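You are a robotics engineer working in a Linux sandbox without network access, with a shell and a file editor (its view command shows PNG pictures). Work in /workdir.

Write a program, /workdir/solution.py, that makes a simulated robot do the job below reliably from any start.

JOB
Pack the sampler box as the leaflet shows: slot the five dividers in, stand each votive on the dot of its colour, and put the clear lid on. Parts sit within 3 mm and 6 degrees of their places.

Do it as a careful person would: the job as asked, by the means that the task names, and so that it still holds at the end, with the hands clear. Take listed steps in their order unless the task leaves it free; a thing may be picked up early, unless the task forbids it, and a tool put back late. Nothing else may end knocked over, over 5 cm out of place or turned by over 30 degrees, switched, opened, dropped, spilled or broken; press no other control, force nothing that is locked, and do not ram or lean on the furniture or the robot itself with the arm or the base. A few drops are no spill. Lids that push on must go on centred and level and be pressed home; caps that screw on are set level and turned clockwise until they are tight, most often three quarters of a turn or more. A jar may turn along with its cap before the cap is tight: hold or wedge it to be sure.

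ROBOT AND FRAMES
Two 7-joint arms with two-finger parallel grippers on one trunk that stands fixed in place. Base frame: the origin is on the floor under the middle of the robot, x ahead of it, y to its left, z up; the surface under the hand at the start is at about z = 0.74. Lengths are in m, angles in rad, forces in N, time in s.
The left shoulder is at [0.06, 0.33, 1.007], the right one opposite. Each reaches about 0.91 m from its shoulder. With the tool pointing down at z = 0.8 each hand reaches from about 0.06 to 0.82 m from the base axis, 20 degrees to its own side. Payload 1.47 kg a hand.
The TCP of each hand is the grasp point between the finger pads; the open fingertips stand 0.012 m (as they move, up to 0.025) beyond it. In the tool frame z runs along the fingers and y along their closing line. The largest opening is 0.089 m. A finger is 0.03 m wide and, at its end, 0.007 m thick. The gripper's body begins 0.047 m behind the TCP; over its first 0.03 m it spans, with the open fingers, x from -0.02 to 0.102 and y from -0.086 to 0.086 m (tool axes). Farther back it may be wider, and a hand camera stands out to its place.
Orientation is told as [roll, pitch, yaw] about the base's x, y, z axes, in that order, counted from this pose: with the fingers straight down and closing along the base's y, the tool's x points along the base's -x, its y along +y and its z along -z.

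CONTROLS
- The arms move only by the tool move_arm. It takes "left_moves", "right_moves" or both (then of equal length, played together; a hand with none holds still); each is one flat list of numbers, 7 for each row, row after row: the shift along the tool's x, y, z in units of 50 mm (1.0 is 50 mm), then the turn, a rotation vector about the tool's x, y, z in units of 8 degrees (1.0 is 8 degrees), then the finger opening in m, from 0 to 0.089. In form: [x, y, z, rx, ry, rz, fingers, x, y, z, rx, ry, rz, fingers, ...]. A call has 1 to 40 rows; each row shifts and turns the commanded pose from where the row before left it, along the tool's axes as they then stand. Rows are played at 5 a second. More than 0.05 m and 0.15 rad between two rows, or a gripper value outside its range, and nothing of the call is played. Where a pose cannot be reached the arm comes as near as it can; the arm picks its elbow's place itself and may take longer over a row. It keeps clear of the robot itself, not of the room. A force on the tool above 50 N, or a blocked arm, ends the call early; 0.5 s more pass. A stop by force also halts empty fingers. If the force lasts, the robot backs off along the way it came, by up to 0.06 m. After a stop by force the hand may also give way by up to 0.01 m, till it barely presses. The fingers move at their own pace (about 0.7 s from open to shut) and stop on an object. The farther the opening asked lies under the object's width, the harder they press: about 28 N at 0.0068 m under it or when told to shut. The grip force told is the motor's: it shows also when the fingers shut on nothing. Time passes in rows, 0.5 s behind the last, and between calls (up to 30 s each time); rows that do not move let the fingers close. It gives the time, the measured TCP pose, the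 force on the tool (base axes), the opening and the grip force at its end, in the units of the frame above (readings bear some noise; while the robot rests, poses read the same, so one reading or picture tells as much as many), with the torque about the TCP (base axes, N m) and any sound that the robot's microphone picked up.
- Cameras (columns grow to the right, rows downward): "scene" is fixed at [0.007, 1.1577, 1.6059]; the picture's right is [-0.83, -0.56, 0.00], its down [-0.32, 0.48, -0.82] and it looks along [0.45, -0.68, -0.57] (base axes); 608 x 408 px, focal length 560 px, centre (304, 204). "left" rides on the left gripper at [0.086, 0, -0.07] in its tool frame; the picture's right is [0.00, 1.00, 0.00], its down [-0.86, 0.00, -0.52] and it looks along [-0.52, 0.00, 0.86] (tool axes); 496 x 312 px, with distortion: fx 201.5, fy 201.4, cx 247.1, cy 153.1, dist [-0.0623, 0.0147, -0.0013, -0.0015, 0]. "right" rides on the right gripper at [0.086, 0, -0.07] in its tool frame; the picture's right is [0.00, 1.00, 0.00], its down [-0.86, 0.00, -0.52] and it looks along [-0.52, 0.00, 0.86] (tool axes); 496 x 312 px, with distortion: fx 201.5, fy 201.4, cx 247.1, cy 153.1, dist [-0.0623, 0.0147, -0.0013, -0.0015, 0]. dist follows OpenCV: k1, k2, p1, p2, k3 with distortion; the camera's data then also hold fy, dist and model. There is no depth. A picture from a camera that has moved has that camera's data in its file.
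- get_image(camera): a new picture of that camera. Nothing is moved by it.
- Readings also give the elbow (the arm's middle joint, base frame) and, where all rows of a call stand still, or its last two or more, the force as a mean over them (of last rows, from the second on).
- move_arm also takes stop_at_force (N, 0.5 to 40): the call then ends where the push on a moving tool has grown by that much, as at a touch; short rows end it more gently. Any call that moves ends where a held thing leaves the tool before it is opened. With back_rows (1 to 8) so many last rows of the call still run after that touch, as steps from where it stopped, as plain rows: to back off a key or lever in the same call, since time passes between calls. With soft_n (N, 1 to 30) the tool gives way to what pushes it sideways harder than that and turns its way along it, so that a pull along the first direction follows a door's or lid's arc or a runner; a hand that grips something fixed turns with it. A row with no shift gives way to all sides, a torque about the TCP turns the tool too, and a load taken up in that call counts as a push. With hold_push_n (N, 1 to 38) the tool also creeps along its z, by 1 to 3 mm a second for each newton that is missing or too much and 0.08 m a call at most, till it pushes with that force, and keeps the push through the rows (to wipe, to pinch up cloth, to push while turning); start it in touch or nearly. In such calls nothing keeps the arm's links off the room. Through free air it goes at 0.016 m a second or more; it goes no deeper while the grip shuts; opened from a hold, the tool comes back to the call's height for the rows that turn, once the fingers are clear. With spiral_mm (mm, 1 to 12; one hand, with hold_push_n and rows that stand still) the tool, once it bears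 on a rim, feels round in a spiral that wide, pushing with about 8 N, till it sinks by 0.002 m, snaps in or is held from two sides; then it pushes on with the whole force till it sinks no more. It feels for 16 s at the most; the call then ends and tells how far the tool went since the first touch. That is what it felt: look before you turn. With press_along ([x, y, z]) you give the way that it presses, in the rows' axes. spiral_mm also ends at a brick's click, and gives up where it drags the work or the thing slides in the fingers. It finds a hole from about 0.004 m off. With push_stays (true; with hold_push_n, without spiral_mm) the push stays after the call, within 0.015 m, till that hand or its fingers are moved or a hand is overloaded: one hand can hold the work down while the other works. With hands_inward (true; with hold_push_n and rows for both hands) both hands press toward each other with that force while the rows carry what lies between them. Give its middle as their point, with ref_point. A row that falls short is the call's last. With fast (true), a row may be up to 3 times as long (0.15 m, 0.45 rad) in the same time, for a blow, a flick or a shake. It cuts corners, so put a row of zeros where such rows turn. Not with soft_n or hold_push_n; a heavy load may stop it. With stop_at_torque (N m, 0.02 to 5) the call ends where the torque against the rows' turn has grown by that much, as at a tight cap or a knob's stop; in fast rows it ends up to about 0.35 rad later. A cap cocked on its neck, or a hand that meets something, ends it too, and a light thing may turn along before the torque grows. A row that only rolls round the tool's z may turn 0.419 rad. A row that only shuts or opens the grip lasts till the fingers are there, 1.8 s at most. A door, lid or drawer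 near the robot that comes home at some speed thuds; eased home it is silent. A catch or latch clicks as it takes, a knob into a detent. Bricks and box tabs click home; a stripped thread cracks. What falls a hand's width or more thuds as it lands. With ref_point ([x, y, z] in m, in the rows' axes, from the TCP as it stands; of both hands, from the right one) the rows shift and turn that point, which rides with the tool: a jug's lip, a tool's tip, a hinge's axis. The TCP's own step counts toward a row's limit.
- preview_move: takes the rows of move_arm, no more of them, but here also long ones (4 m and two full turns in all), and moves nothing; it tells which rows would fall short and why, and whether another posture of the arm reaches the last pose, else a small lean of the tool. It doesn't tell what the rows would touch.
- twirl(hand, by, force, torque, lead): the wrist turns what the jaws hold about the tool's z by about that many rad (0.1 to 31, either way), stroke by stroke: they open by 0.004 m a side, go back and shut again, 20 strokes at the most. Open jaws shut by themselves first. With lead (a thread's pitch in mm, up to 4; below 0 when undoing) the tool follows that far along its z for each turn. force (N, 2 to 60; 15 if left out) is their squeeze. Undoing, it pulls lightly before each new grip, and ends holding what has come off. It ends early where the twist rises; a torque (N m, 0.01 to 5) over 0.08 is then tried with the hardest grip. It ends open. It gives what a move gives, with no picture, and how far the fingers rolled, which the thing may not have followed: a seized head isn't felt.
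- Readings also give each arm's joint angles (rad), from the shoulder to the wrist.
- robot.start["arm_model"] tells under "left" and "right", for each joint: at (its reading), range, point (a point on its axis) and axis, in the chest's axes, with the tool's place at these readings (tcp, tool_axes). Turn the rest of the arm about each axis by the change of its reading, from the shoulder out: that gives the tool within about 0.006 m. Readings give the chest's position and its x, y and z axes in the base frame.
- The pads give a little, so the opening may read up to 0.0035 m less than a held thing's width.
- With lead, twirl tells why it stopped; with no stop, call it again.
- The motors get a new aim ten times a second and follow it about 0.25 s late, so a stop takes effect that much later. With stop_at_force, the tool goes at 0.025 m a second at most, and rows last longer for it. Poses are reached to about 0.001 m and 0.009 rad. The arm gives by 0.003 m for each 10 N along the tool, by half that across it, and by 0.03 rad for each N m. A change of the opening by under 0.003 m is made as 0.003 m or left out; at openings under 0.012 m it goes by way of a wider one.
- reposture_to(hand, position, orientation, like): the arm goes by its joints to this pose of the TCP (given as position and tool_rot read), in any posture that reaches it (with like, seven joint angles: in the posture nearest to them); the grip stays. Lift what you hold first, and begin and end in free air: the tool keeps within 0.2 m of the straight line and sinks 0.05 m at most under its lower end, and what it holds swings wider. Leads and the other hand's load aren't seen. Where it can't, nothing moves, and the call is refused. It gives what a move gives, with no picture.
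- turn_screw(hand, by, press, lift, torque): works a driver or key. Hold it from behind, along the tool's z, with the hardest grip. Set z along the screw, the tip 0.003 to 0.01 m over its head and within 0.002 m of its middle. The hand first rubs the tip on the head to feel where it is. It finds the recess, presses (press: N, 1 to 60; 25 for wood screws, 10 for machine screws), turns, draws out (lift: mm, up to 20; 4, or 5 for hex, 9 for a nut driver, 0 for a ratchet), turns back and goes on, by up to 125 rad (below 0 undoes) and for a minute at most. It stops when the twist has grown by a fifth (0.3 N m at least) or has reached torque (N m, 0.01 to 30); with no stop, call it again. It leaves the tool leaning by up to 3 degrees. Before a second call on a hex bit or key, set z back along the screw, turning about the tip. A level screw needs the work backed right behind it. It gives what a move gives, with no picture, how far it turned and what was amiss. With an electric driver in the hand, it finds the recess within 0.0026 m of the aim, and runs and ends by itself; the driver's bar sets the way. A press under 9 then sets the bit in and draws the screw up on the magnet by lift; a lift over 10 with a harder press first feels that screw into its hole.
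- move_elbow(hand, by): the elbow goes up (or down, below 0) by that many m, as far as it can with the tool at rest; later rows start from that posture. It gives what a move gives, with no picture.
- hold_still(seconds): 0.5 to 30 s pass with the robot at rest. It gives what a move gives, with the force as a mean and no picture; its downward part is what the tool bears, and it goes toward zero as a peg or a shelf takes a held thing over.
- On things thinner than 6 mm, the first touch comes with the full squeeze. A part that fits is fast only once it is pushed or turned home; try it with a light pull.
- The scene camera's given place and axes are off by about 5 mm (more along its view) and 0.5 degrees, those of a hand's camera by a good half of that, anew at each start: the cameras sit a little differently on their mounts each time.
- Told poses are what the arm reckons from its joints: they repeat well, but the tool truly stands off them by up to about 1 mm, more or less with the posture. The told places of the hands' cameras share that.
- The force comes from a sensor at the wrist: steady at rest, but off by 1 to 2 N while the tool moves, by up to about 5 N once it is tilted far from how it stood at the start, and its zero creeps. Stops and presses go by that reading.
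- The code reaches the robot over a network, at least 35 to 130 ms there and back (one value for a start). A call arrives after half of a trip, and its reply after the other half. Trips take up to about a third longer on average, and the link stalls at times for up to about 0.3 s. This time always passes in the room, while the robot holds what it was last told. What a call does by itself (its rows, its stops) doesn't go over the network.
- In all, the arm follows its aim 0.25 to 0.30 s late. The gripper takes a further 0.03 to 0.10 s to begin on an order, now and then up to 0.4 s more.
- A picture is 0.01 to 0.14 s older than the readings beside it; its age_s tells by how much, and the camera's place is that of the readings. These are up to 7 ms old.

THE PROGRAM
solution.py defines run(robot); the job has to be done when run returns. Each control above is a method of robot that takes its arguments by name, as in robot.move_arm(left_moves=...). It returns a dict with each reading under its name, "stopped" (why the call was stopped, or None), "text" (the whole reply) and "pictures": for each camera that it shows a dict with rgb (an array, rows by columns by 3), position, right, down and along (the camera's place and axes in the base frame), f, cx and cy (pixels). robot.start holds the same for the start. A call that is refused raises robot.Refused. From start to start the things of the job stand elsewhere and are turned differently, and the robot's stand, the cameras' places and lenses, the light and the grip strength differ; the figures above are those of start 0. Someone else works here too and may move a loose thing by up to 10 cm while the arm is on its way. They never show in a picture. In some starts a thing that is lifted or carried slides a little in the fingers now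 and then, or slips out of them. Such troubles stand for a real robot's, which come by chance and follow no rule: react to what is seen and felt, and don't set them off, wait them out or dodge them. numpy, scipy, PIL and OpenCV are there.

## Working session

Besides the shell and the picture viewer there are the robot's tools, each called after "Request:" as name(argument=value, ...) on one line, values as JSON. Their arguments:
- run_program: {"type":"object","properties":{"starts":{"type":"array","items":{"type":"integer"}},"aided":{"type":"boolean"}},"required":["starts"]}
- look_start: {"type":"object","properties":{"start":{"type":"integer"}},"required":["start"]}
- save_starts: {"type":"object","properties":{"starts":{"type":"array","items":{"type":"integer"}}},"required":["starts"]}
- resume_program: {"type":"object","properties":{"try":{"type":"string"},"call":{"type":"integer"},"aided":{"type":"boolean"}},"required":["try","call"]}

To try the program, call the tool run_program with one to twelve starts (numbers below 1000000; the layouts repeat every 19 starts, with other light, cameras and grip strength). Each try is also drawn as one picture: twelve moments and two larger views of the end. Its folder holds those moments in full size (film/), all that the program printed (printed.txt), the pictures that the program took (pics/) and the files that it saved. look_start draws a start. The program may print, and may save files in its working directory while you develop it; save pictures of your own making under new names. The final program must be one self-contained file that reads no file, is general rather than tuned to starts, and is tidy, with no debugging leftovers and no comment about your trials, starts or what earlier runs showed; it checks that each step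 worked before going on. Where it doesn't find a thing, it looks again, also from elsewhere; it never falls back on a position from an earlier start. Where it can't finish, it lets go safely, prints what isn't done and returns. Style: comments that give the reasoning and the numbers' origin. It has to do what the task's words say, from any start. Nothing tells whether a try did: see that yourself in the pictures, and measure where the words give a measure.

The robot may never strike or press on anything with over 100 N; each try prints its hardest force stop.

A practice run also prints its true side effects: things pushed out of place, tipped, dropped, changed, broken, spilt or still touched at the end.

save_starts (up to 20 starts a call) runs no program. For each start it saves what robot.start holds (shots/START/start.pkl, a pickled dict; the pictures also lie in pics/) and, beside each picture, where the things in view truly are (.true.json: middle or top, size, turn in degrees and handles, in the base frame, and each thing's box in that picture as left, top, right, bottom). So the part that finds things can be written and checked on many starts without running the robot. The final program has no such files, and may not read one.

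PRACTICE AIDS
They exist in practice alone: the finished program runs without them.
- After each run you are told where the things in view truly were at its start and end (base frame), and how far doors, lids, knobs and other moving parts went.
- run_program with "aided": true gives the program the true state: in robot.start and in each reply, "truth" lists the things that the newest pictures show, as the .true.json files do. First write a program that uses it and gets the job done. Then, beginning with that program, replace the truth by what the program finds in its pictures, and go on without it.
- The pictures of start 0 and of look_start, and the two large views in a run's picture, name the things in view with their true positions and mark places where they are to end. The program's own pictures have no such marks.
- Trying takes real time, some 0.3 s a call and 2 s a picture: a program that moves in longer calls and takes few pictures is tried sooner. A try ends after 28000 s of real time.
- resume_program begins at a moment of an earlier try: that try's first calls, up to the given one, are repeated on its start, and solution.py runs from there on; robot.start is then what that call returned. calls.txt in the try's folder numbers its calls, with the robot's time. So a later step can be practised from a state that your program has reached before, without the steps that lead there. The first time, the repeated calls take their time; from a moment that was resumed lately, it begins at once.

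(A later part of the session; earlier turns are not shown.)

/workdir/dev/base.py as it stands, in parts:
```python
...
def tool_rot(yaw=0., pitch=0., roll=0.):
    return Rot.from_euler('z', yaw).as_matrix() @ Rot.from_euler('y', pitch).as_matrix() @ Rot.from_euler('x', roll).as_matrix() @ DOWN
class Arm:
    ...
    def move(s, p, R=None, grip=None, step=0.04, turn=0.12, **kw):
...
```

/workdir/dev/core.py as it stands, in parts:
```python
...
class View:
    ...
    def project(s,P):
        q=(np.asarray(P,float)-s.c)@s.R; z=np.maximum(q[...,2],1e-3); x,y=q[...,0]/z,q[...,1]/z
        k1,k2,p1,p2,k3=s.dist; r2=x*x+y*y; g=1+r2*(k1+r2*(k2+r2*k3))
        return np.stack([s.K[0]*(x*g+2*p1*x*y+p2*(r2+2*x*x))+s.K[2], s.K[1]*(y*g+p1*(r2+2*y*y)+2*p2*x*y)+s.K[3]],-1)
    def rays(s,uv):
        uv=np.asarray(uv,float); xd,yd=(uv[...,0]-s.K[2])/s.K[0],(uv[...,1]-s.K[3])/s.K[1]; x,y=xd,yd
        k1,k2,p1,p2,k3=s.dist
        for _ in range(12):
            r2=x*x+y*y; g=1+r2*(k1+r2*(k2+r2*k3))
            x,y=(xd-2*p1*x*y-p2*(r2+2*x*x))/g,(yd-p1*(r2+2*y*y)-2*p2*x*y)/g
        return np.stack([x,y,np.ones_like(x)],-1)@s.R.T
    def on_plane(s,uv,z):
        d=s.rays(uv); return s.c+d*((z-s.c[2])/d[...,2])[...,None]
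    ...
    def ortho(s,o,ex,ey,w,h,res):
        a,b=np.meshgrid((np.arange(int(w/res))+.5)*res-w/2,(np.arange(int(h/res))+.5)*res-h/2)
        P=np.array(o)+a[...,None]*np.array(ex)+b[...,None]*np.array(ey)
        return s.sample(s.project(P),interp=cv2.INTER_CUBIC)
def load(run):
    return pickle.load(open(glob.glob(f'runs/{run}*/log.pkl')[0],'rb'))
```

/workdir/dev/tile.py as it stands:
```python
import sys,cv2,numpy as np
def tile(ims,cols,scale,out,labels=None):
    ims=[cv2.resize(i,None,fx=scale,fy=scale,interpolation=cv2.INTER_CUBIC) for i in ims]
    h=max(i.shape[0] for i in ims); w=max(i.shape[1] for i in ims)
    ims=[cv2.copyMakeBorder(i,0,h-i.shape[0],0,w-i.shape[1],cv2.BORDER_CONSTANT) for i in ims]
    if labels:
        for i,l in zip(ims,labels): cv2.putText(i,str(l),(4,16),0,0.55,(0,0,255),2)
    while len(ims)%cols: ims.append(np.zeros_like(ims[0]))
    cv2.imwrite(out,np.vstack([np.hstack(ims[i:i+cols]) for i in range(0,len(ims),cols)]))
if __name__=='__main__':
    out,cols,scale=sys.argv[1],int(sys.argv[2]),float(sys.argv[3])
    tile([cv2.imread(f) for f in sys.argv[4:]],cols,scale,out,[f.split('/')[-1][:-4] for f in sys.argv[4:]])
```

```bash
cd /workdir; grep -v "^move" runs/005_start0/printed.txt | cut -c1-150 | head -52; P=runs/005_start0/pics; ls $P | grep png | tr '\n' ' '; python3 - <<'EOF'
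import sys; sys.path.insert(0,'dev')
from core import *
from tile import tile
log=load('005')
tile([log[i]['pic']['rgb'][...,::-1] for i in [3,5,8,9,10,12]],2,2,'v/a.png')
EOF
```

```text
a 6.8 [0.3799, 0.0001, 0.8492] [0.002, 0.002, -1.573] [0.5, -0.1, 0.0] 0.0888 0.1 [0.668, 0.134, 0.134, 2.246, -0.028, 0.759, -0.747] None
hold 8.4 [0.38, 0.0004, 0.8492] [0.002, 0.0, -1.571] [-0.4, -0.1, -0.1] 0.0888 0.1 [0.668, 0.136, 0.134, 2.246, -0.028, 0.761, -0.749] None
hold 9.9 [0.3799, 0.0005, 0.8492] [0.002, 0.0, -1.571] [0.1, 0.0, -0.1] 0.0888 0.1 [0.668, 0.136, 0.134, 2.246, -0.028, 0.761, -0.749] None
zero 10.7 [0.3799, 0.0005, 0.8492] [0.002, 0.0, -1.571] [-0.1, 0.0, -0.1] 0.0888 0.0 [0.668, 0.136, 0.134, 2.246, -0.028, 0.761, -0.749] None
zero 11.5 [0.38, 0.0004, 0.8492] [0.002, 0.0, -1.571] [0.2, 0.0, 0.0] 0.0888 0.0 [0.668, 0.136, 0.134, 2.246, -0.028, 0.761, -0.749] None
x+.3 12.2 [0.38, 0.0004, 0.8492] [0.002, 0.0, -1.571] [0.1, 0.1, -0.1] 0.0888 0.2 [0.668, 0.136, 0.134, 2.246, -0.028, 0.761, -0.749] None
x+.3 13.0 [0.3794, 0.0014, 0.8491] [0.002, 0.0, -1.571] [0.1, -0.1, -0.2] 0.0888 0.1 [0.67, 0.136, 0.136, 2.244, -0.028, 0.761, -0.745] None
x+.3 13.8 [0.3794, 0.0014, 0.849] [0.002, 0.0, -1.571] [0.3, 0.1, -0.2] 0.0888 0.1 [0.67, 0.136, 0.136, 2.244, -0.028, 0.761, -0.745] None
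x+.3 14.7 [0.3794, 0.0014, 0.849] [0.002, 0.0, -1.571] [-0.1, -0.1, -0.2] 0.0888 0.1 [0.67, 0.136, 0.136, 2.244, -0.028, 0.761, -0.745] None
x+.3 15.4 [0.3804, 0.002, 0.8493] [0.002, 0.0, -1.571] [0.2, -0.2, 0.1] 0.0888 0.1 [0.67, 0.14, 0.136, 2.241, -0.028, 0.761, -0.745] None
x-.3 16.2 [0.3803, 0.0019, 0.8491] [0.002, 0.0, -1.571] [0.0, -0.2, -0.1] 0.0888 0.1 [0.67, 0.14, 0.136, 2.241, -0.028, 0.761, -0.745] None
x-.3 17.0 [0.3795, 0.0012, 0.849] [0.002, 0.0, -1.571] [0.3, -0.2, -0.1] 0.0888 0.1 [0.67, 0.136, 0.136, 2.244, -0.028, 0.759, -0.745] None
x-.3 17.7 [0.3796, 0.0013, 0.8492] [0.002, 0.0, -1.571] [-0.2, 0.1, 0.0] 0.0888 0.1 [0.67, 0.136, 0.136, 2.244, -0.028, 0.761, -0.745] None
x-.3 18.5 [0.3796, 0.0012, 0.8491] [0.002, 0.0, -1.571] [0.0, -0.3, -0.1] 0.0888 0.1 [0.67, 0.136, 0.136, 2.244, -0.028, 0.761, -0.745] None
x-.3 19.4 [0.3801, 0.0002, 0.8491] [0.002, 0.0, -1.571] [0.0, -0.1, -0.4] 0.0888 0.1 [0.668, 0.136, 0.134, 2.246, -0.028, 0.759, -0.749] None
y+.3 20.2 [0.38, 0.0003, 0.8491] [0.002, 0.0, -1.571] [0.0, -0.5, -0.4] 0.0888 0.0 [0.668, 0.136, 0.134, 2.246, -0.028, 0.761, -0.749] None
y+.3 21.1 [0.38, 0.0003, 0.8491] [0.002, 0.0, -1.571] [0.1, -0.2, -0.1] 0.0888 0.1 [0.668, 0.136, 0.134, 2.246, -0.028, 0.759, -0.749] None
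y+.3 21.9 [0.38, 0.0003, 0.8491] [0.002, 0.0, -1.571] [0.0, -0.3, -0.3] 0.0888 0.1 [0.668, 0.136, 0.134, 2.246, -0.028, 0.759, -0.749] None
y+.3 22.7 [0.3811, 0.001, 0.849] [0.002, 0.0, -1.571] [0.1, -0.2, 0.0] 0.0888 0.0 [0.668, 0.138, 0.134, 2.243, -0.028, 0.761, -0.749] None
y-.3 23.5 [0.3811, 0.0009, 0.849] [0.002, 0.0, -1.571] [0.1, -0.5, 0.2] 0.0888 0.1 [0.668, 0.138, 0.134, 2.243, -0.028, 0.761, -0.749] None
y-.3 24.2 [0.3811, 0.0009, 0.849] [0.002, 0.0, -1.571] [0.0, -0.2, 0.1] 0.0888 0.1 [0.668, 0.138, 0.134, 2.243, -0.028, 0.761, -0.749] None
y-.3 25.0 [0.3798, 0.0004, 0.8489] [0.002, 0.0, -1.571] [0.1, -0.4, -0.2] 0.0888 0.1 [0.668, 0.136, 0.134, 2.246, -0.028, 0.759, -0.749] None
y-.3 25.8 [0.3799, 0.0005, 0.849] [0.002, 0.0, -1.571] [-0.1, -0.4, 0.0] 0.0888 0.0 [0.668, 0.136, 0.134, 2.246, -0.028, 0.759, -0.749] None
rz+.2 26.5 [0.3799, 0.0005, 0.849] [0.002, 0.0, -1.571] [0.0, -0.1, 0.0] 0.0888 0.1 [0.668, 0.136, 0.134, 2.246, -0.028, 0.759, -0.749] None
rz+.2 27.3 [0.3799, 0.0004, 0.849] [0.002, 0.0, -1.58] [0.2, -0.4, 0.0] 0.0888 0.0 [0.668, 0.136, 0.134, 2.246, -0.028, 0.761, -0.74] None
rz+.2 28.1 [0.3799, 0.0005, 0.849] [0.002, 0.0, -1.58] [-0.1, -0.2, -0.1] 0.0888 0.0 [0.668, 0.136, 0.134, 2.246, -0.028, 0.761, -0.74] None
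rz+.2 28.8 [0.3799, 0.0005, 0.849] [0.002, 0.0, -1.58] [0.1, -0.2, 0.0] 0.0888 0.2 [0.668, 0.136, 0.134, 2.246, -0.028, 0.761, -0.74] None
rz-.2 29.6 [0.3799, 0.0005, 0.849] [0.002, 0.0, -1.58] [-0.1, -0.3, -0.1] 0.0888 0.0 [0.668, 0.136, 0.134, 2.246, -0.028, 0.759, -0.74] None
rz-.2 30.4 [0.3799, 0.0005, 0.849] [0.002, 0.0, -1.58] [0.0, -0.3, -0.3] 0.0888 0.1 [0.668, 0.136, 0.134, 2.246, -0.028, 0.759, -0.74] None
rz-.2 31.2 [0.3799, 0.0005, 0.849] [0.002, 0.0, -1.571] [0.3, -0.1, -0.1] 0.0888 0.0 [0.668, 0.136, 0.136, 2.246, -0.028, 0.759, -0.749] None
rz-.2 31.9 [0.3799, 0.0004, 0.849] [0.002, 0.0, -1.571] [0.0, -0.3, -0.2] 0.0888 0.0 [0.668, 0.136, 0.134, 2.246, -0.028, 0.761, -0.749] None
touch 0.089 36.6 [0.3801, 0.0006, 0.7525] [0.002, 0.0, -1.571] [0.2, -0.2, 0.5] 0.0888 0.0 [0.674, 0.361, 0.12, 2.283, -0.091, 0.499, -0.703] stopped 
hold 37.9 [0.3801, 0.0004, 0.7525] [0.002, 0.0, -1.571] [0.1, -0.2, 0.1] 0.0888 0.0 [0.675, 0.361, 0.12, 2.285, -0.091, 0.499, -0.703] None
touch 0.06 41.7 [0.3797, -0.0001, 0.7611] [-0.002, 0.0, -1.571] [-0.1, -0.1, 0.5] 0.06 0.0 [0.667, 0.339, 0.131, 2.283, -0.086, 0.525, -0.707] stopped
hold 42.8 [0.3796, -0.0001, 0.761] [-0.002, 0.0, -1.571] [-0.2, 0.1, 0.1] 0.06 0.0 [0.667, 0.339, 0.131, 2.283, -0.086, 0.525, -0.707] None
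touch 0.046 46.3 [0.3803, 0.0003, 0.7637] [-0.002, 0.0, -1.571] [-0.2, -0.3, 0.4] 0.046 0.0 [0.663, 0.333, 0.134, 2.281, -0.086, 0.532, -0.707] stoppe
hold 47.3 [0.3804, 0.0003, 0.7637] [-0.002, 0.0, -1.571] [-0.1, -0.2, 0.5] 0.046 0.1 [0.663, 0.333, 0.134, 2.281, -0.086, 0.532, -0.707] None
touch 0.036 50.2 [0.3802, -0.0002, 0.7648] [-0.002, 0.0, -1.571] [0.0, -0.1, -0.2] 0.036 0.2 [0.658, 0.33, 0.136, 2.285, -0.086, 0.534, -0.709] stoppe
hold 51.3 [0.3802, -0.0003, 0.7647] [-0.002, 0.0, -1.571] [-0.1, 0.1, 0.4] 0.036 0.2 [0.658, 0.33, 0.136, 2.285, -0.086, 0.532, -0.707] None
touch 0.02 54.5 [0.3793, 0.0003, 0.7656] [0.005, 0.003, -1.571] [0.2, 0.1, 0.4] 0.0199 0.1 [0.66, 0.325, 0.138, 2.292, -0.091, 0.524, -0.702] stopped 
hold 55.5 [0.3793, 0.0001, 0.7656] [0.005, 0.003, -1.571] [-0.1, 0.0, 0.2] 0.0199 0.1 [0.66, 0.325, 0.138, 2.292, -0.091, 0.524, -0.702] None
touch 0 58.5 [0.3805, -0.0, 0.7645] [-0.002, 0.0, -1.571] [-0.1, -0.2, 0.2] 0.0 22.8 [0.653, 0.332, 0.141, 2.281, -0.089, 0.534, -0.707] stopped in ro
hold 59.6 [0.3804, 0.0001, 0.7645] [-0.002, 0.0, -1.571] [0.2, -0.1, -0.1] 0.0 22.7 [0.654, 0.332, 0.141, 2.281, -0.089, 0.534, -0.705] None
41, 2.281, -0.089, 0.534, -0.707]
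right_elbow: [0.1701, -0.2359, 1.267]
right joints allow a turn about the tool's z of: [4.538, -2.967]
chest position: [-0.0002, 0.0, 1.007]
chest axes: [[1.0, 0.0, 0.0], [0.0, 1.0, 0.0], [0.0, 0.0, 1.0]]
stopped in row 7 (right hand): the force on the tool changed by as much as was asked; the commanded pose now lies on the row's line, as far along as t
box 62.5 [0.5851, 0.0103, 0.881] [-0.002, 0.003, -1.456] [0.1, -0.3, -0.3] 0.0888 0.1 [0.483, 0.611, 0.12, 1.442, -0.073, 1.093, -1.068] None
box 63.7 [0.5851, 0.0097, 0.8099] [0.005, -0.005, -1.457] [0.4, -0.2, -0.4] 0.0888 0.0 [0.489, 0.696, 0.113, 1.517, -0.099, 0.932, -1.051] None
box 64.8 [0.6159, -0.0372, 0.7955] [0.002, 0.005, -1.454] [-0.2, 0.0, 0.3] 0.0888 0.1 [0.398, 0.728, 0.11, 1.508, -0.089, 0.906, -1.152] None
000_left.png 000_right.png 000_scene.png 039_right.png 044_right.png 049_right.png 054_right.png 059_right.png 063_right.png 069_right.png 072_right.png 074_right.png 076_right.png 078_right.png 081_right.png 083_right.png 087_right.png 
```

View /workdir/v/a.png

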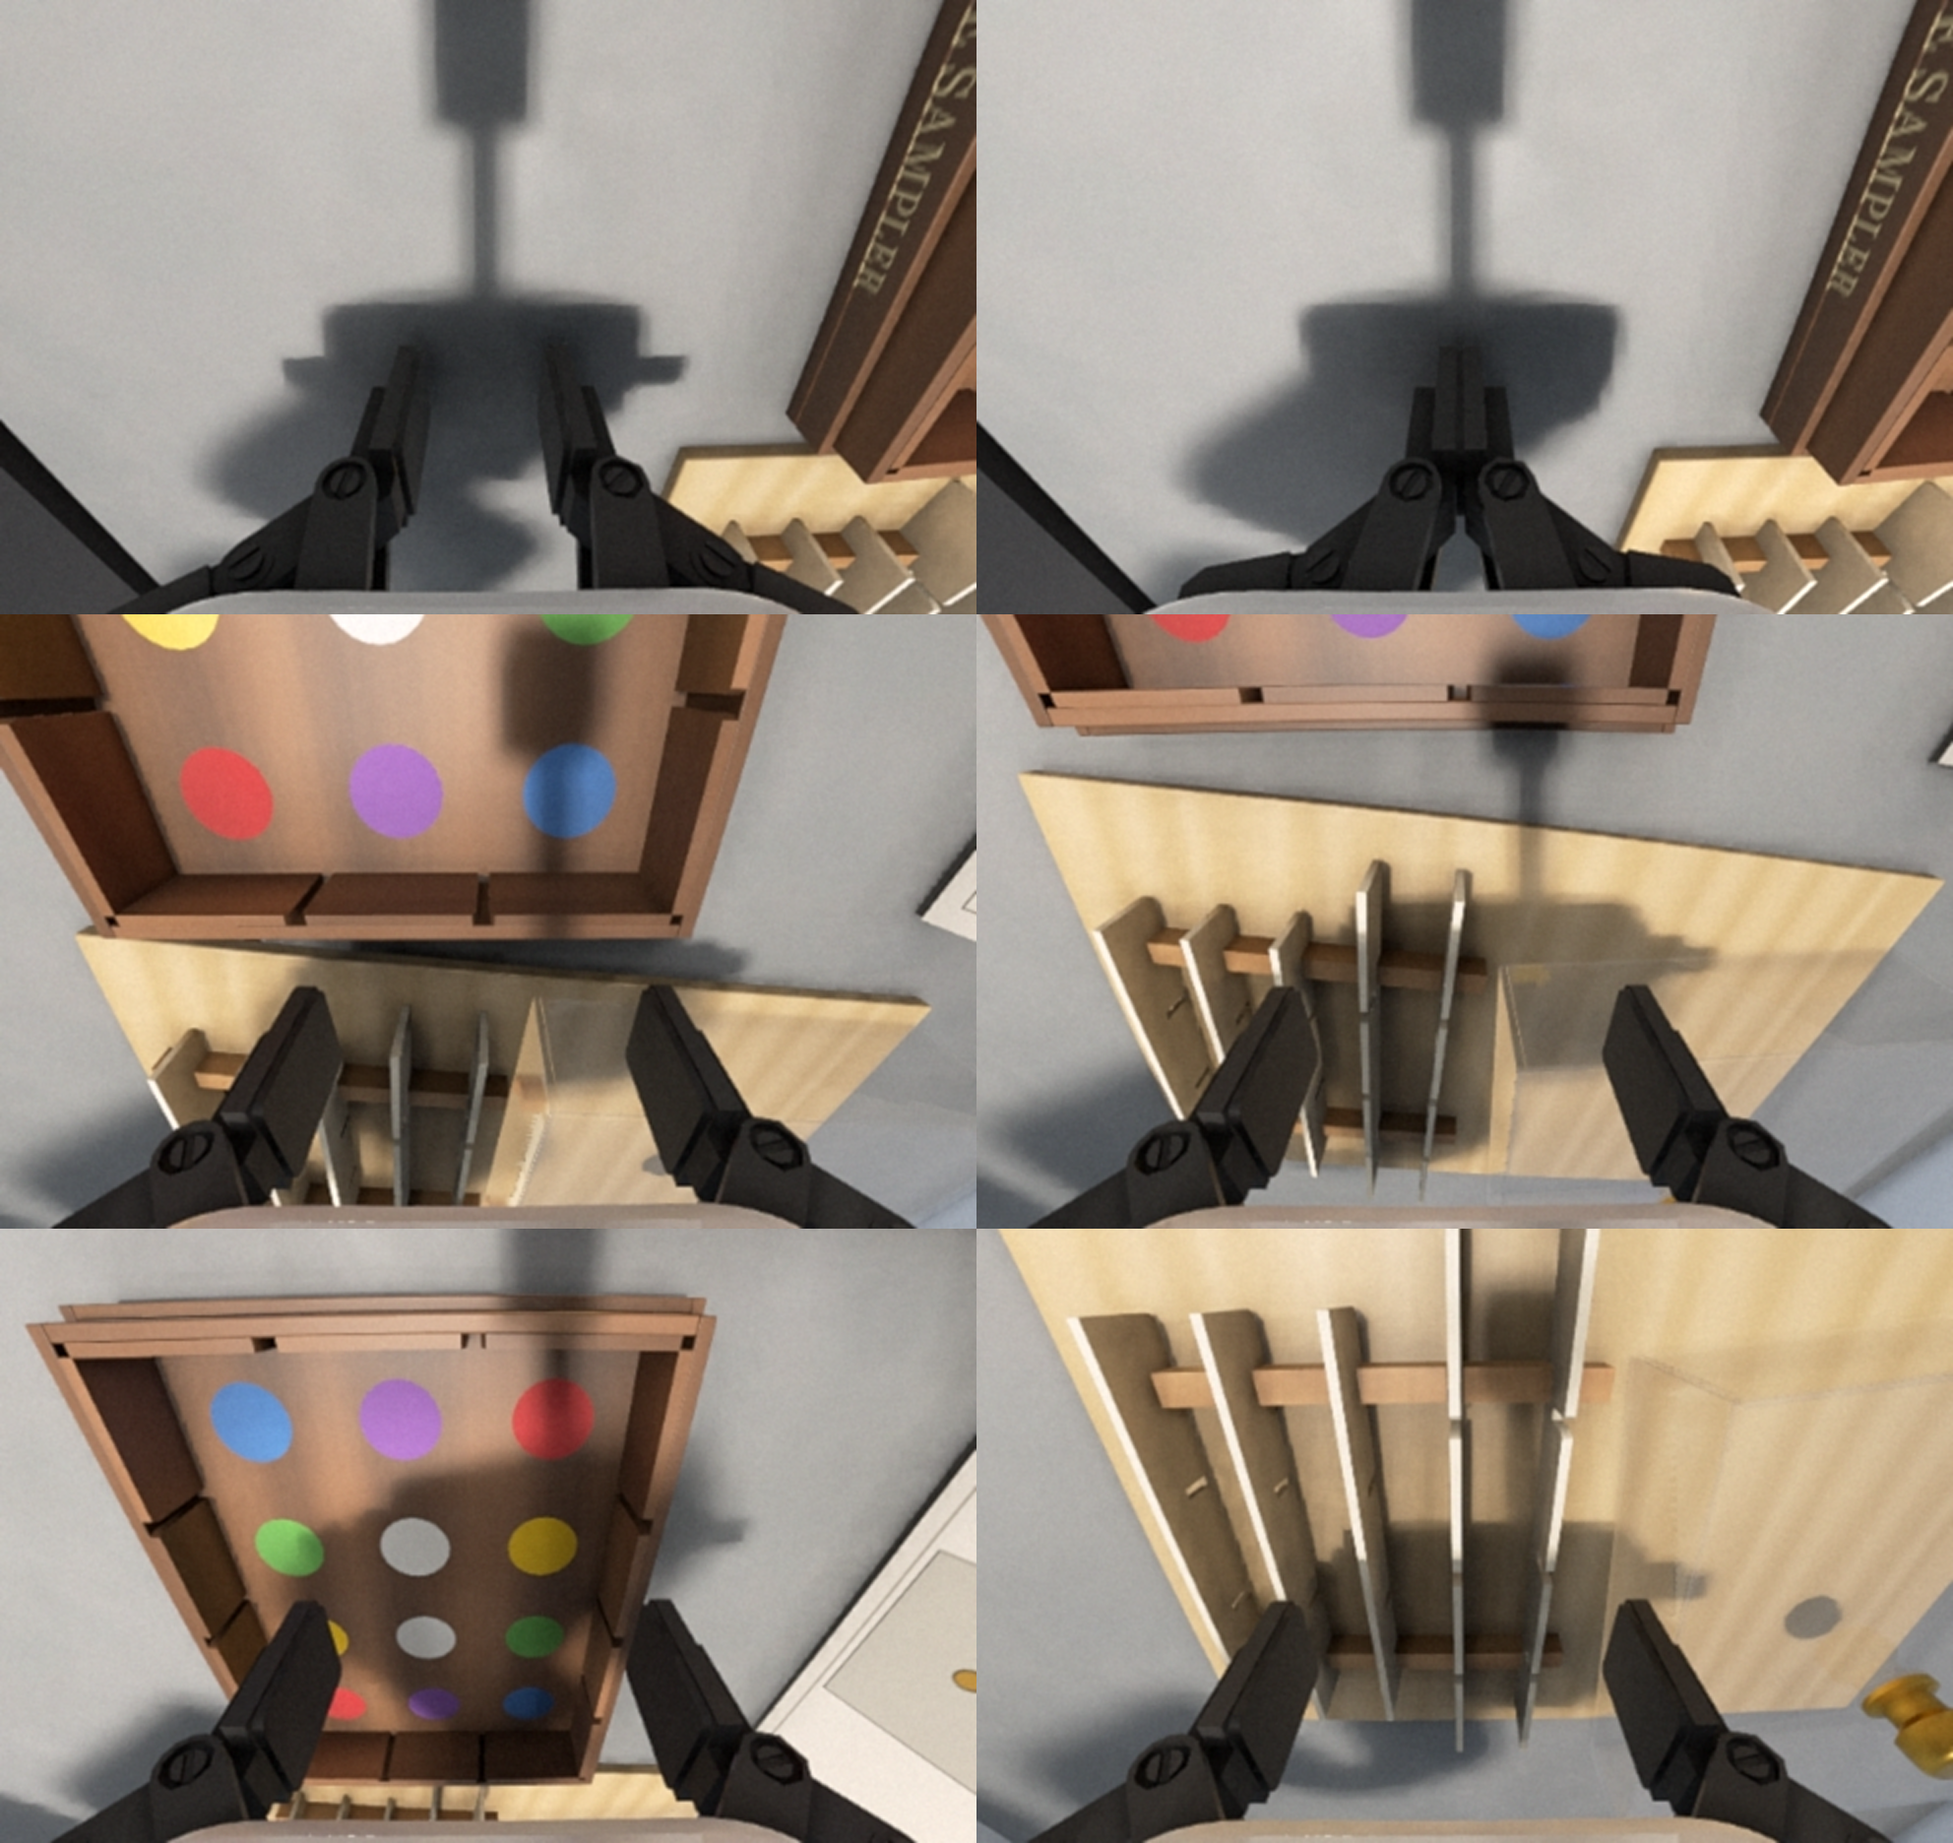

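```bash
cd /workdir; cat dev/base.py > solution.py; cat >> solution.py <<'EOF'
def run(robot):
    st={'r':robot.start}
    L,A=Arm(robot,'left',st),Arm(robot,'right',st)
    out=[]
    def do(tag,rows,**kw):
        r=robot.move_arm(right_moves=[x for row in rows for x in list(row)+[0.089]],**kw); st['r']=r
        out.append((tag,r['right_position'],r['right_tool_rot'],r['right_joint angles']))
    R=tool_rot(-np.pi/2)
    A.move([0.57,-0.05,0.85],R)
    do('0',[np.zeros(6)])
    for ax in range(6):
        d=np.zeros(6); d[ax]=0.005 if ax<3 else 0.1/8
        for k in range(12): do('s%d'%ax,[d])
        do('back',[-12*d])
    for ax in [1,5]:
        d=np.zeros(6); d[ax]=0.005 if ax<3 else 0.1/8
        big=np.array([0.1,0.1,-0.1,0.3,0.3,0.3])
        for k in range(8): do('b%d'%ax,[big,-big,d])
    d=np.zeros(6); d[1]=0.005
    for k in range(8): do('f',[d],stop_at_force=5)
    for k in range(8): do('soft',[d],soft_n=5)
    pickle.dump(out,open('log.pkl','wb'))
EOF
```

```text
(no output)
```

Request:
run_program(starts=[0], aided=true)

```text
start 0: the program ran to its end; ended at 96 s after 112 calls; force stops 0; side effects: none; picture: runs/006_start0/film.png
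truly, at the start (base frame, m): sampler box middle [0.575, 0.094, 0.757], turned -83.0 degrees; long divider middle [0.619, -0.173, 0.762], turned -90.0 degrees; long divider middle [0.588, -0.173, 0.762], turned -90.0 degrees; short divider middle [0.557, -0.173, 0.762], turned -90.0 degrees; short divider middle [0.526, -0.173, 0.762], turned -90.0 degrees; short divider middle [0.495, -0.173, 0.762], turned -90.0 degrees; votive middle [0.577, 0.42, 0.773], turned -90.0 degrees; votive middle [0.644, 0.286, 0.773], turned -90.0 degrees; votive middle [0.51, 0.353, 0.773], turned -90.0 degrees; votive middle [0.644, 0.42, 0.773], turned -90.0 degrees; votive middle [0.742, 0.265, 0.773], turned -10.0 degrees; votive middle [0.577, 0.353, 0.773], turned -90.0 degrees; votive middle [0.806, 0.451, 0.765], turned 96.0 degrees; votive middle [0.51, 0.286, 0.773], turned -90.0 degrees; votive middle [0.644, 0.353, 0.773], turned -90.0 degrees; votive middle [0.51, 0.42, 0.773], turned -90.0 degrees
truly, at the end (base frame, m): sampler box middle [0.575, 0.094, 0.757], turned -83.0 degrees; long divider middle [0.619, -0.173, 0.762], turned -90.0 degrees; long divider middle [0.588, -0.173, 0.762], turned -90.0 degrees; short divider middle [0.557, -0.173, 0.762], turned -90.0 degrees; short divider middle [0.526, -0.173, 0.762], turned -90.0 degrees; short divider middle [0.495, -0.173, 0.762], turned -90.0 degrees; votive middle [0.577, 0.42, 0.773], turned -90.0 degrees; votive middle [0.644, 0.286, 0.773], turned -90.0 degrees; votive middle [0.51, 0.353, 0.773], turned -90.0 degrees; votive middle [0.644, 0.42, 0.773], turned -90.0 degrees; votive middle [0.742, 0.265, 0.773], turned -10.0 degrees; votive middle [0.577, 0.353, 0.773], turned -90.0 degrees; votive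 middle [0.806, 0.451, 0.765], turned 96.0 degrees; votive middle [0.51, 0.286, 0.773], turned -90.0 degrees; votive middle [0.644, 0.353, 0.773], turned -90.0 degrees; votive middle [0.51, 0.42, 0.773], turned -90.0 degrees
move right 14 t 3.4 err mm [-0.6  1.7  0.1] deg [-0.11 -0.34 -0.01] F [0.1, -0.1, 0.3] w 0.0888 0.0 stop None pics [] real 2.7
```

```bash
cd /workdir; python3 - <<'EOF'
import sys; sys.path.insert(0,'dev')
from core import *
log=load('006'); last=None
for tag,p,r,q in log:
    if tag!=last: print('\n'+tag,end=': '); last=tag
    print('(%.1f %.1f %.1f|%.1f %.1f %.1f)'%(*(np.array(p)-[0.57,-0.05,0.85])*1e3,*(np.degrees(r)+[0,0,90])),end='')
EOF
```

```text
0: (0.2 0.7 -1.0|0.3 -0.1 0.1)
s0: (0.2 0.7 -0.8|0.3 -0.1 0.1)(0.2 0.7 -0.9|0.3 -0.1 0.1)(0.2 0.7 -0.9|0.3 -0.1 0.1)(-0.6 1.4 -1.0|0.3 -0.1 0.1)(-0.5 1.3 -1.0|0.3 -0.1 0.1)(-0.5 1.3 -1.0|0.3 -0.1 0.1)(-0.5 1.3 -1.0|0.3 -0.1 0.1)(0.3 2.0 -1.1|0.3 -0.1 0.1)(-0.3 2.8 -0.9|0.3 -0.1 0.1)(-0.3 2.8 -0.9|0.3 -0.1 0.1)(-0.3 2.8 -1.0|0.3 -0.1 0.1)(-0.4 2.8 -1.0|0.3 -0.1 0.1)
back: (0.4 0.6 -0.8|0.3 -0.1 -0.0)
s1: (0.2 0.7 -1.0|0.3 -0.1 0.1)(0.2 0.7 -1.0|0.3 -0.1 0.1)(0.6 -0.2 -1.0|0.3 -0.1 0.1)(0.5 -0.1 -1.0|0.3 -0.1 0.1)(0.5 -0.1 -1.0|0.3 -0.1 0.1)(0.5 -0.1 -1.0|0.3 -0.1 0.1)(1.4 0.3 -1.1|0.3 -0.1 0.1)(1.4 0.2 -1.0|0.3 -0.1 0.1)(1.4 0.3 -1.0|0.3 -0.1 0.1)(1.4 0.2 -1.0|0.3 -0.1 0.1)(1.4 0.2 -1.0|0.3 -0.1 0.1)(2.8 -0.1 -1.2|0.3 -0.1 0.1)
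back: (-0.6 0.6 -0.3|0.3 -0.1 0.1)
s2: (-0.6 0.3 -0.4|0.3 -0.1 0.1)(-0.7 0.3 -0.5|0.3 -0.1 0.1)(-0.9 0.0 -1.7|0.3 -0.1 0.1)(-0.9 0.0 -1.6|0.3 -0.1 0.1)(-0.9 0.0 -1.6|0.3 -0.1 0.1)(-0.9 0.0 -1.6|0.3 -0.1 0.1)(-0.9 0.0 -1.6|0.3 -0.1 0.1)(-0.8 0.3 -2.6|0.3 -0.1 0.1)(-0.9 0.3 -2.5|0.3 -0.1 0.1)(-0.9 0.3 -2.5|0.3 -0.1 0.1)(-0.9 0.3 -2.5|0.3 -0.1 0.1)(-0.9 0.3 -2.5|0.3 -0.1 0.1)
back: (-0.6 0.0 -0.5|0.3 -0.1 0.1)
s3: (-0.6 0.0 -0.4|0.3 -0.1 0.1)(-0.5 0.0 -0.6|-0.4 0.1 0.1)(-0.4 0.0 -0.4|-0.4 0.1 0.1)(-0.5 0.0 -0.4|-0.4 0.0 0.1)(-0.5 0.0 -0.4|-0.4 0.0 0.1)(-0.5 0.0 -0.4|-0.4 0.0 0.1)(-0.4 0.0 -0.4|-0.4 0.0 0.1)(-0.5 0.0 -0.3|-0.8 -0.2 0.1)(-0.4 0.0 -0.5|-0.8 -0.2 0.1)(-0.4 0.0 -0.3|-1.1 0.2 0.1)(-0.3 -0.1 -0.5|-1.1 0.2 0.1)(-0.3 -0.1 -0.4|-1.1 0.2 0.1)
back: (-0.2 -0.5 -0.7|-0.1 0.0 -0.0)
s4: (-0.1 -0.2 -0.5|-0.1 0.0 -0.0)(-0.1 -0.2 -0.6|-0.1 0.0 -0.0)(-0.1 -0.2 -0.6|-0.1 0.0 -0.0)(-0.5 0.5 -0.4|0.0 0.4 0.1)(-0.5 0.3 -0.3|0.0 0.3 -0.0)(-0.5 0.3 -0.3|0.0 0.3 -0.0)(-0.2 0.0 0.0|0.1 0.9 0.1)(-0.2 0.3 -0.3|0.0 0.6 0.1)(-0.3 0.2 -0.3|0.0 0.7 0.1)(-0.2 0.2 -0.3|0.0 0.7 0.1)(-0.2 0.2 -0.3|-0.3 1.1 0.1)(-0.2 0.1 -0.3|-0.3 1.1 0.1)
back: (-0.2 -0.2 -0.5|-0.1 -0.1 -0.0)
s5: (-0.4 0.1 -0.2|-0.1 0.0 0.1)(-0.4 0.1 -0.2|-0.1 0.0 0.1)(-0.4 0.1 -0.2|-0.1 0.0 -0.4)(-0.4 0.1 -0.3|-0.1 0.0 -0.4)(-0.4 0.1 -0.3|-0.1 0.0 -0.4)(-0.4 0.1 -0.3|-0.1 0.0 -0.4)(-0.4 0.1 -0.3|-0.1 0.0 -0.4)(-0.4 0.1 -0.3|-0.1 0.0 -0.9)(-0.4 0.1 -0.3|-0.1 0.0 -0.9)(-0.4 0.1 -0.3|-0.1 0.0 -0.9)(-0.4 0.1 -0.3|-0.1 0.0 -0.9)(-0.4 0.1 -0.3|-0.1 0.0 -0.9)
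back: (-0.4 0.0 -0.3|-0.1 -0.1 0.1)
b1: (-0.6 0.4 0.3|0.0 -0.1 0.1)(-1.3 1.0 0.6|-0.2 0.3 0.1)(-1.6 1.4 0.2|0.0 0.0 0.2)(-1.4 1.8 -0.6|-0.3 0.0 -0.0)(-2.3 2.3 0.3|-0.2 0.0 -0.2)(-1.8 2.7 0.5|-0.1 0.2 -0.0)(-2.2 3.1 0.7|0.1 0.3 0.2)(-2.0 3.5 0.0|0.0 0.3 -0.2)
b5: (-2.6 3.8 0.3|0.0 0.2 -0.1)(-3.5 4.6 -0.3|0.1 0.0 -0.3)(-3.4 4.9 0.4|-0.1 0.0 -0.2)(-3.7 5.3 0.1|-0.1 0.1 -0.4)(-4.6 5.6 0.6|0.1 0.0 -0.4)(-4.7 5.9 0.4|0.1 0.0 -0.4)(-5.6 6.5 0.4|-0.1 0.2 -0.5)(-5.7 6.6 0.4|0.1 0.2 -0.8)
f: (-5.8 6.7 0.6|0.1 0.2 -0.8)(-5.8 6.7 0.5|0.1 0.2 -0.8)(-4.8 7.2 0.5|0.1 0.1 -0.8)(-4.7 7.3 0.6|0.1 0.2 -0.8)(-4.7 7.3 0.6|0.1 0.2 -0.8)(-4.2 6.4 0.4|0.1 0.2 -0.8)(-4.3 6.5 0.4|0.1 0.2 -0.8)(-4.3 6.5 0.4|0.1 0.2 -0.8)
soft: (-3.6 7.1 0.2|0.1 0.1 -0.8)(-3.4 7.1 0.4|0.1 0.2 -0.8)(-3.5 7.2 0.4|0.1 0.2 -0.8)(-3.5 7.1 0.4|0.1 0.2 -0.8)(-3.5 7.2 0.4|0.1 0.2 -0.8)(-3.5 7.1 0.4|0.1 0.2 -0.8)(-2.3 6.6 0.4|0.1 0.2 -0.8)(-2.4 6.7 0.6|0.1 0.2 -0.8)
```

```bash
cd /workdir; python3 - <<'EOF'
import sys; sys.path.insert(0,'dev')
from core import *
from tile import tile
x=np.load('dev/x004.npy'); m=x[7:13]
d=pickle.load(open('shots/0/start.pkl','rb'))
v=View(d['pictures']['right'],m); print('corner',v.on_plane([78,256],0.74),'right wall',v.on_plane([0,158],0.74),'leaflet foot',v.on_plane([[239,215],[395,213]],0.74))
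s=View(d['pictures']['scene'])
print('scene corner',s.on_plane([336,96],0.74),'leaf foot',s.on_plane([[207,248],[303,174]],0.74))
for uv,y in [([147,137],0.39),([258,78],-0.01)]:
    r=s.rays(uv); print('leaf top',s.c+r*(y-s.c[1])/r[1])
print('table front',s.on_plane([[418,407],[505,255]],0.74),'left',s.on_plane([[203,407],[93,337]],0.74))
log=load('005'); R=Rot.from_euler('z',x[3]).as_matrix()
ims=[]
for i,o in [(9,[0.095,0.026]),(10,[-0.095,0.026])]:
    v=View(log[i]['pic'],m)
    im=v.ortho(np.array([x[0],x[1],0.7745])+R@[o[0],o[1],0],R[:,1],R[:,0],0.13,0.05,0.0001).astype(np.uint8)[...,::-1].copy()
    for k in range(0,1300,50): cv2.line(im,(k,0),(k,10),(0,255,0),1)
    for k in range(0,500,50): cv2.line(im,(0,k),(10,k),(0,255,0),1)
    ims.append(im)
tile(ims,1,1,'v/a.png')
EOF
ls runs/004_start0/film; sed -n 21,24p runs/004_start0/calls.txt
```

```text
corner [ 0.99600843 -0.54195822  0.74      ] right wall [ 0.61044263 -0.54731804  0.74      ] leaflet foot [[ 0.78866534 -0.00519228  0.74      ]
 [ 0.79104907  0.4212839   0.74      ]]
scene corner [ 0.98283695 -0.51869967  0.74      ] leaf foot [[0.78567509 0.41410614 0.74      ]
 [0.78048542 0.00395412 0.74      ]]
leaf top [0.96288029 0.39       0.97936601]
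leaf top [ 0.94134949 -0.01        0.9938287 ]
table front [[0.17634931 0.53939789 0.74      ]
 [0.17726482 0.03952275 0.74      ]] left [[0.49380333 0.75125483 0.74      ]
 [0.78753871 0.75276004 0.74      ]]
00_0s.png
01_6s.png
02_6s.png
03_12s.png
04_19s.png
05_19s.png
06_24s.png
07_24s.png
08_32s.png
09_39s.png
10_39s.png
11_39s.png
21 21.3 s get_image
22 24.4 s move_arm
23 24.4 s get_image
24 26.9 s move_arm
```

View /workdir/v/a.png

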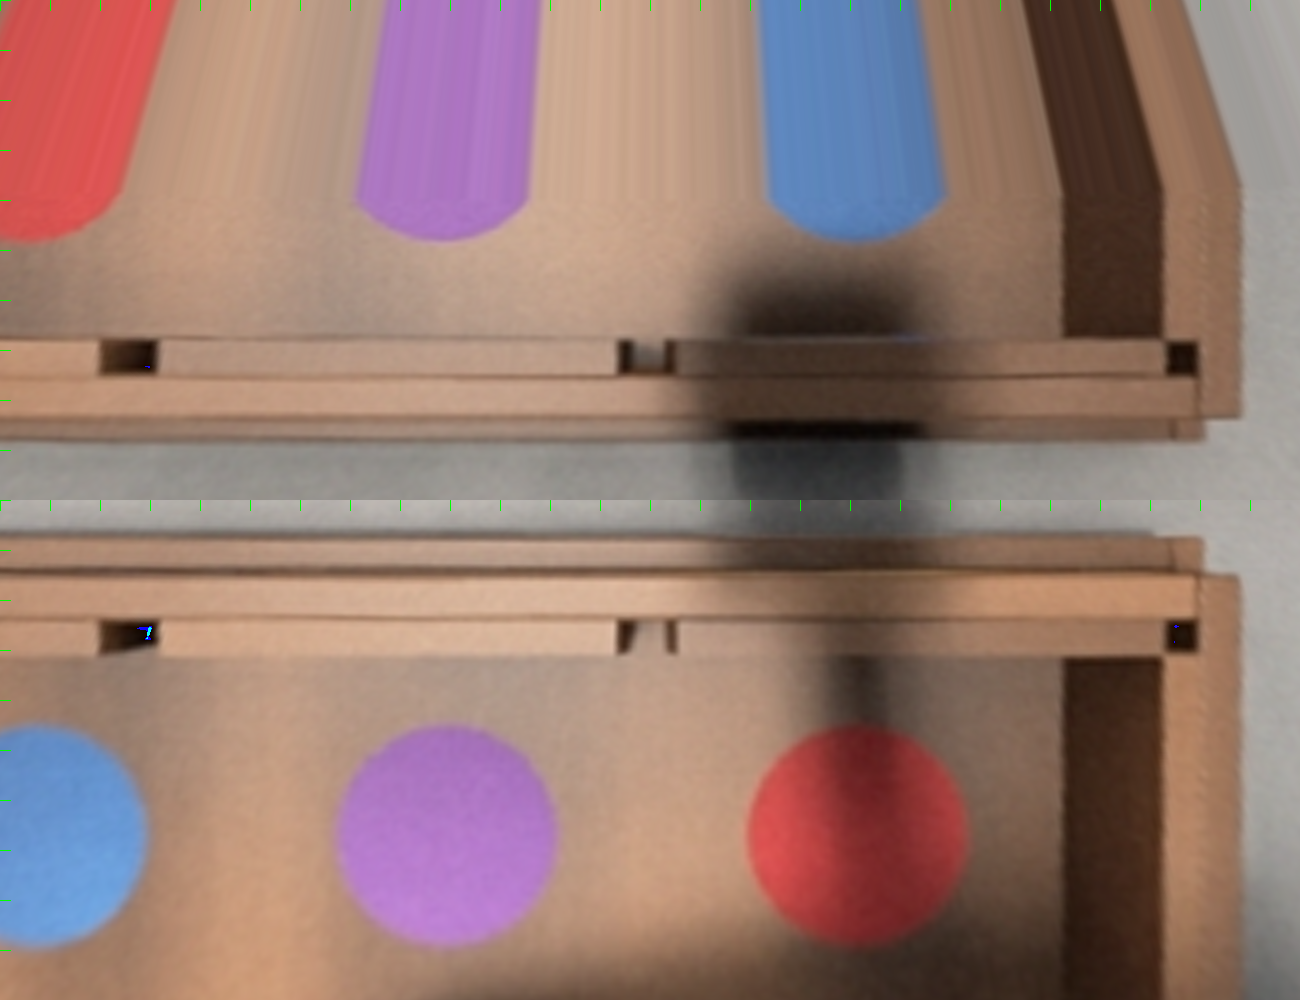

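```bash
cd /workdir; cat > dev/m2.py <<'EOF'
import sys; sys.path.insert(0,'dev')
from core import *
PAT=['RYGB','PWWP','BGYR']
S={}
for s in range(19):
    d=pickle.load(open(f'shots/{s}/start.pkl','rb'))
    th=json.load(open(f'shots/{s}/pics/000_scene.true.json'))['things']
    box=[t for t in th if 'box' in t['name']][0]; R=Rot.from_euler('z',box['yaw'],degrees=True).as_matrix(); c=np.r_[box['centre'][:2],0.746]
    sd=sorted([t['centre'] for t in th if t['name']=='short divider']); vs=sorted([t['centre'] for t in th if t['name']=='votive' and t['centre'][2]>0.77])
    v0=min(vs,key=lambda p:p[0]+0.3*p[1]); v0=np.array(v0)
    for cam in ['left','right']:
        v=View(d['pictures'][cam]); img=cv2.GaussianBlur(v.img,(0,0),1.0)
        def add(k,P,fr=None):
            uv=v.project(np.array(P,float))
            if 5<uv[0]<490 and 5<uv[1]<188: S.setdefault(k,[]).append(img[int(uv[1]+.5),int(uv[0]+.5)]/ (g/g.mean()))
        g=np.median(v.img[:150].reshape(-1,3),0)
        S.setdefault('cast',[]).append(g.copy())
        if len(sys.argv)<2: g=np.ones(3)
        for j in range(3):
            for i in range(4): add('dot'+PAT[j][i],c+R@[(1.5-i)*.052,(j-1)*.052,0])
        add('boxfloor',c+R@[0,0.026,0]); add('boxfloor',c+R@[0.052,-0.026,0]); add('boxrim',c+R@[0.03,0.082,0.029]);add('boxrim',c+R@[0.03,-0.082,0.029])
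        for k,o in [('P',(0,0)),('G',(0,1)),('G',(0,2)),('W',(1,1)),('R',(1,2)),('B',(2,1)),('B',(2,2)),('Y',(2,0))]:
            p=v0+[o[0]*.067,o[1]*.067,0]
            if min(np.linalg.norm(np.array(q)-p) for q in vs)<0.008:
                add('top'+k,p+[0.006,0,0.025]); add('side'+k,p+[-0.019,0,0.0])
        add('tray',np.r_[sd[0][0]-0.02,sd[0][1],0.748]); add('tray',np.r_[sd[0][0]+0.015,sd[0][1]+0.1,0.748]); add('tray',np.r_[v0[0]-0.01,v0[1]+0.033,0.748])
        add('table',[0.35,0.1,0.74]); add('table',[0.4,0.4,0.74]); add('table',[0.35,-0.2,0.74])
for k in sorted(S):
    a=np.array(S[k],np.float32); h=cv2.cvtColor(a[None]/255,cv2.COLOR_RGB2HSV)[0]; h[:,0]=(h[:,0]+40)%360-40
    print('%-9s n=%3d'%(k,len(a)),'H',np.round(np.percentile(h[:,0],[0,5,50,95,100])),'S',np.round(np.percentile(h[:,1],[0,5,50,95,100]),2),'V',np.round(np.percentile(h[:,2],[0,5,50,95,100]),2))
EOF
python3 dev/m2.py wb | sed 's/  */ /g'
```

```text
boxfloor n= 68 H [19. 21. 24. 26. 28.] S [0.28 0.35 0.43 0.46 0.47] V [0.25 0.49 0.65 0.78 0.83]
boxrim n= 58 H [15. 18. 23. 30. 44.] S [0.06 0.18 0.37 0.59 0.65] V [0.24 0.27 0.53 0.66 0.85]
cast n= 38 H [-36. 0. 136. 214. 222.] S [0.01 0.01 0.04 0.13 0.19] V [0.51 0.53 0.64 0.76 0.77]
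dotB n= 61 H [214. 214. 216. 219. 294.] S [0.08 0.37 0.56 0.6 0.62] V [0.39 0.4 0.73 0.91 1.05]
dotG n= 65 H [ 68. 91. 104. 109. 112.] S [0.39 0.42 0.46 0.48 0.5 ] V [0.39 0.44 0.68 0.84 0.89]
dotP n= 65 H [-30. 265. 276. 283. 315.] S [0.29 0.34 0.43 0.47 0.53] V [0.37 0.47 0.72 0.93 1.04]
dotR n= 63 H [-4. -3. -1. 6. 12.] S [0.52 0.56 0.64 0.67 0.71] V [0.31 0.48 0.73 0.89 0.94]
dotW n= 69 H [-15. 4. 35. 268. 305.] S [0.01 0.01 0.05 0.12 0.22] V [0.66 0.75 0.98 1.07 1.09]
dotY n= 65 H [43. 45. 49. 63. 66.] S [0.42 0.49 0.7 0.8 0.84] V [0.45 0.76 0.93 1.01 1.04]
sideB n= 28 H [-19. -0. 217. 230. 252.] S [0.04 0.05 0.52 0.6 0.61] V [0.42 0.43 0.51 0.6 0.65]
sideG n= 69 H [ 38. 42. 98. 104. 105.] S [0.15 0.22 0.49 0.54 0.56] V [0.36 0.39 0.49 0.71 0.86]
sideP n= 36 H [-36. -11. 280. 303. 312.] S [0.14 0.2 0.42 0.46 0.46] V [0.38 0.41 0.51 0.72 0.88]
sideR n= 32 H [ 1. 1. 3. 24. 31.] S [0.23 0.35 0.72 0.77 0.79] V [0.4 0.45 0.51 0.74 0.77]
sideW n= 33 H [28. 30. 36. 45. 54.] S [0.04 0.1 0.15 0.29 0.29] V [0.5 0.58 0.7 0.79 0.82]
sideY n= 6 H [43. 43. 45. 47. 47.] S [0.82 0.82 0.91 0.97 0.98] V [0.61 0.63 0.74 0.89 0.92]
table n= 76 H [ 13. 145. 211. 277. 314.] S [0. 0.01 0.04 0.12 0.13] V [0.3 0.35 0.65 0.84 0.92]
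topB n= 7 H [211. 212. 214. 217. 217.] S [0.59 0.59 0.62 0.65 0.65] V [0.81 0.82 0.94 1.02 1.03]
topG n= 67 H [ 61. 99. 104. 113. 120.] S [0.13 0.33 0.48 0.52 0.54] V [0.47 0.59 0.75 0.9 0.92]
topP n= 35 H [267. 270. 279. 284. 292.] S [0.3 0.35 0.43 0.48 0.48] V [0.62 0.7 0.82 0.97 1.06]
topR n= 21 H [-6. -5. -2. 0. 0.] S [0.53 0.55 0.65 0.71 0.73] V [0.7 0.73 0.83 0.93 0.98]
topW n= 22 H [-35. -31. 91. 230. 235.] S [0.01 0.01 0.03 0.12 0.15] V [0.85 0.89 0.99 1.07 1.07]
topY n= 1 H [53. 53. 53. 53. 53.] S [0.57 0.57 0.57 0.57 0.57] V [1.01 1.01 1.01 1.01 1.01]
tray n= 88 H [-15. 33. 35. 43. 291.] S [0.18 0.26 0.33 0.37 0.47] V [0.3 0.51 0.77 0.93 1. ]
```

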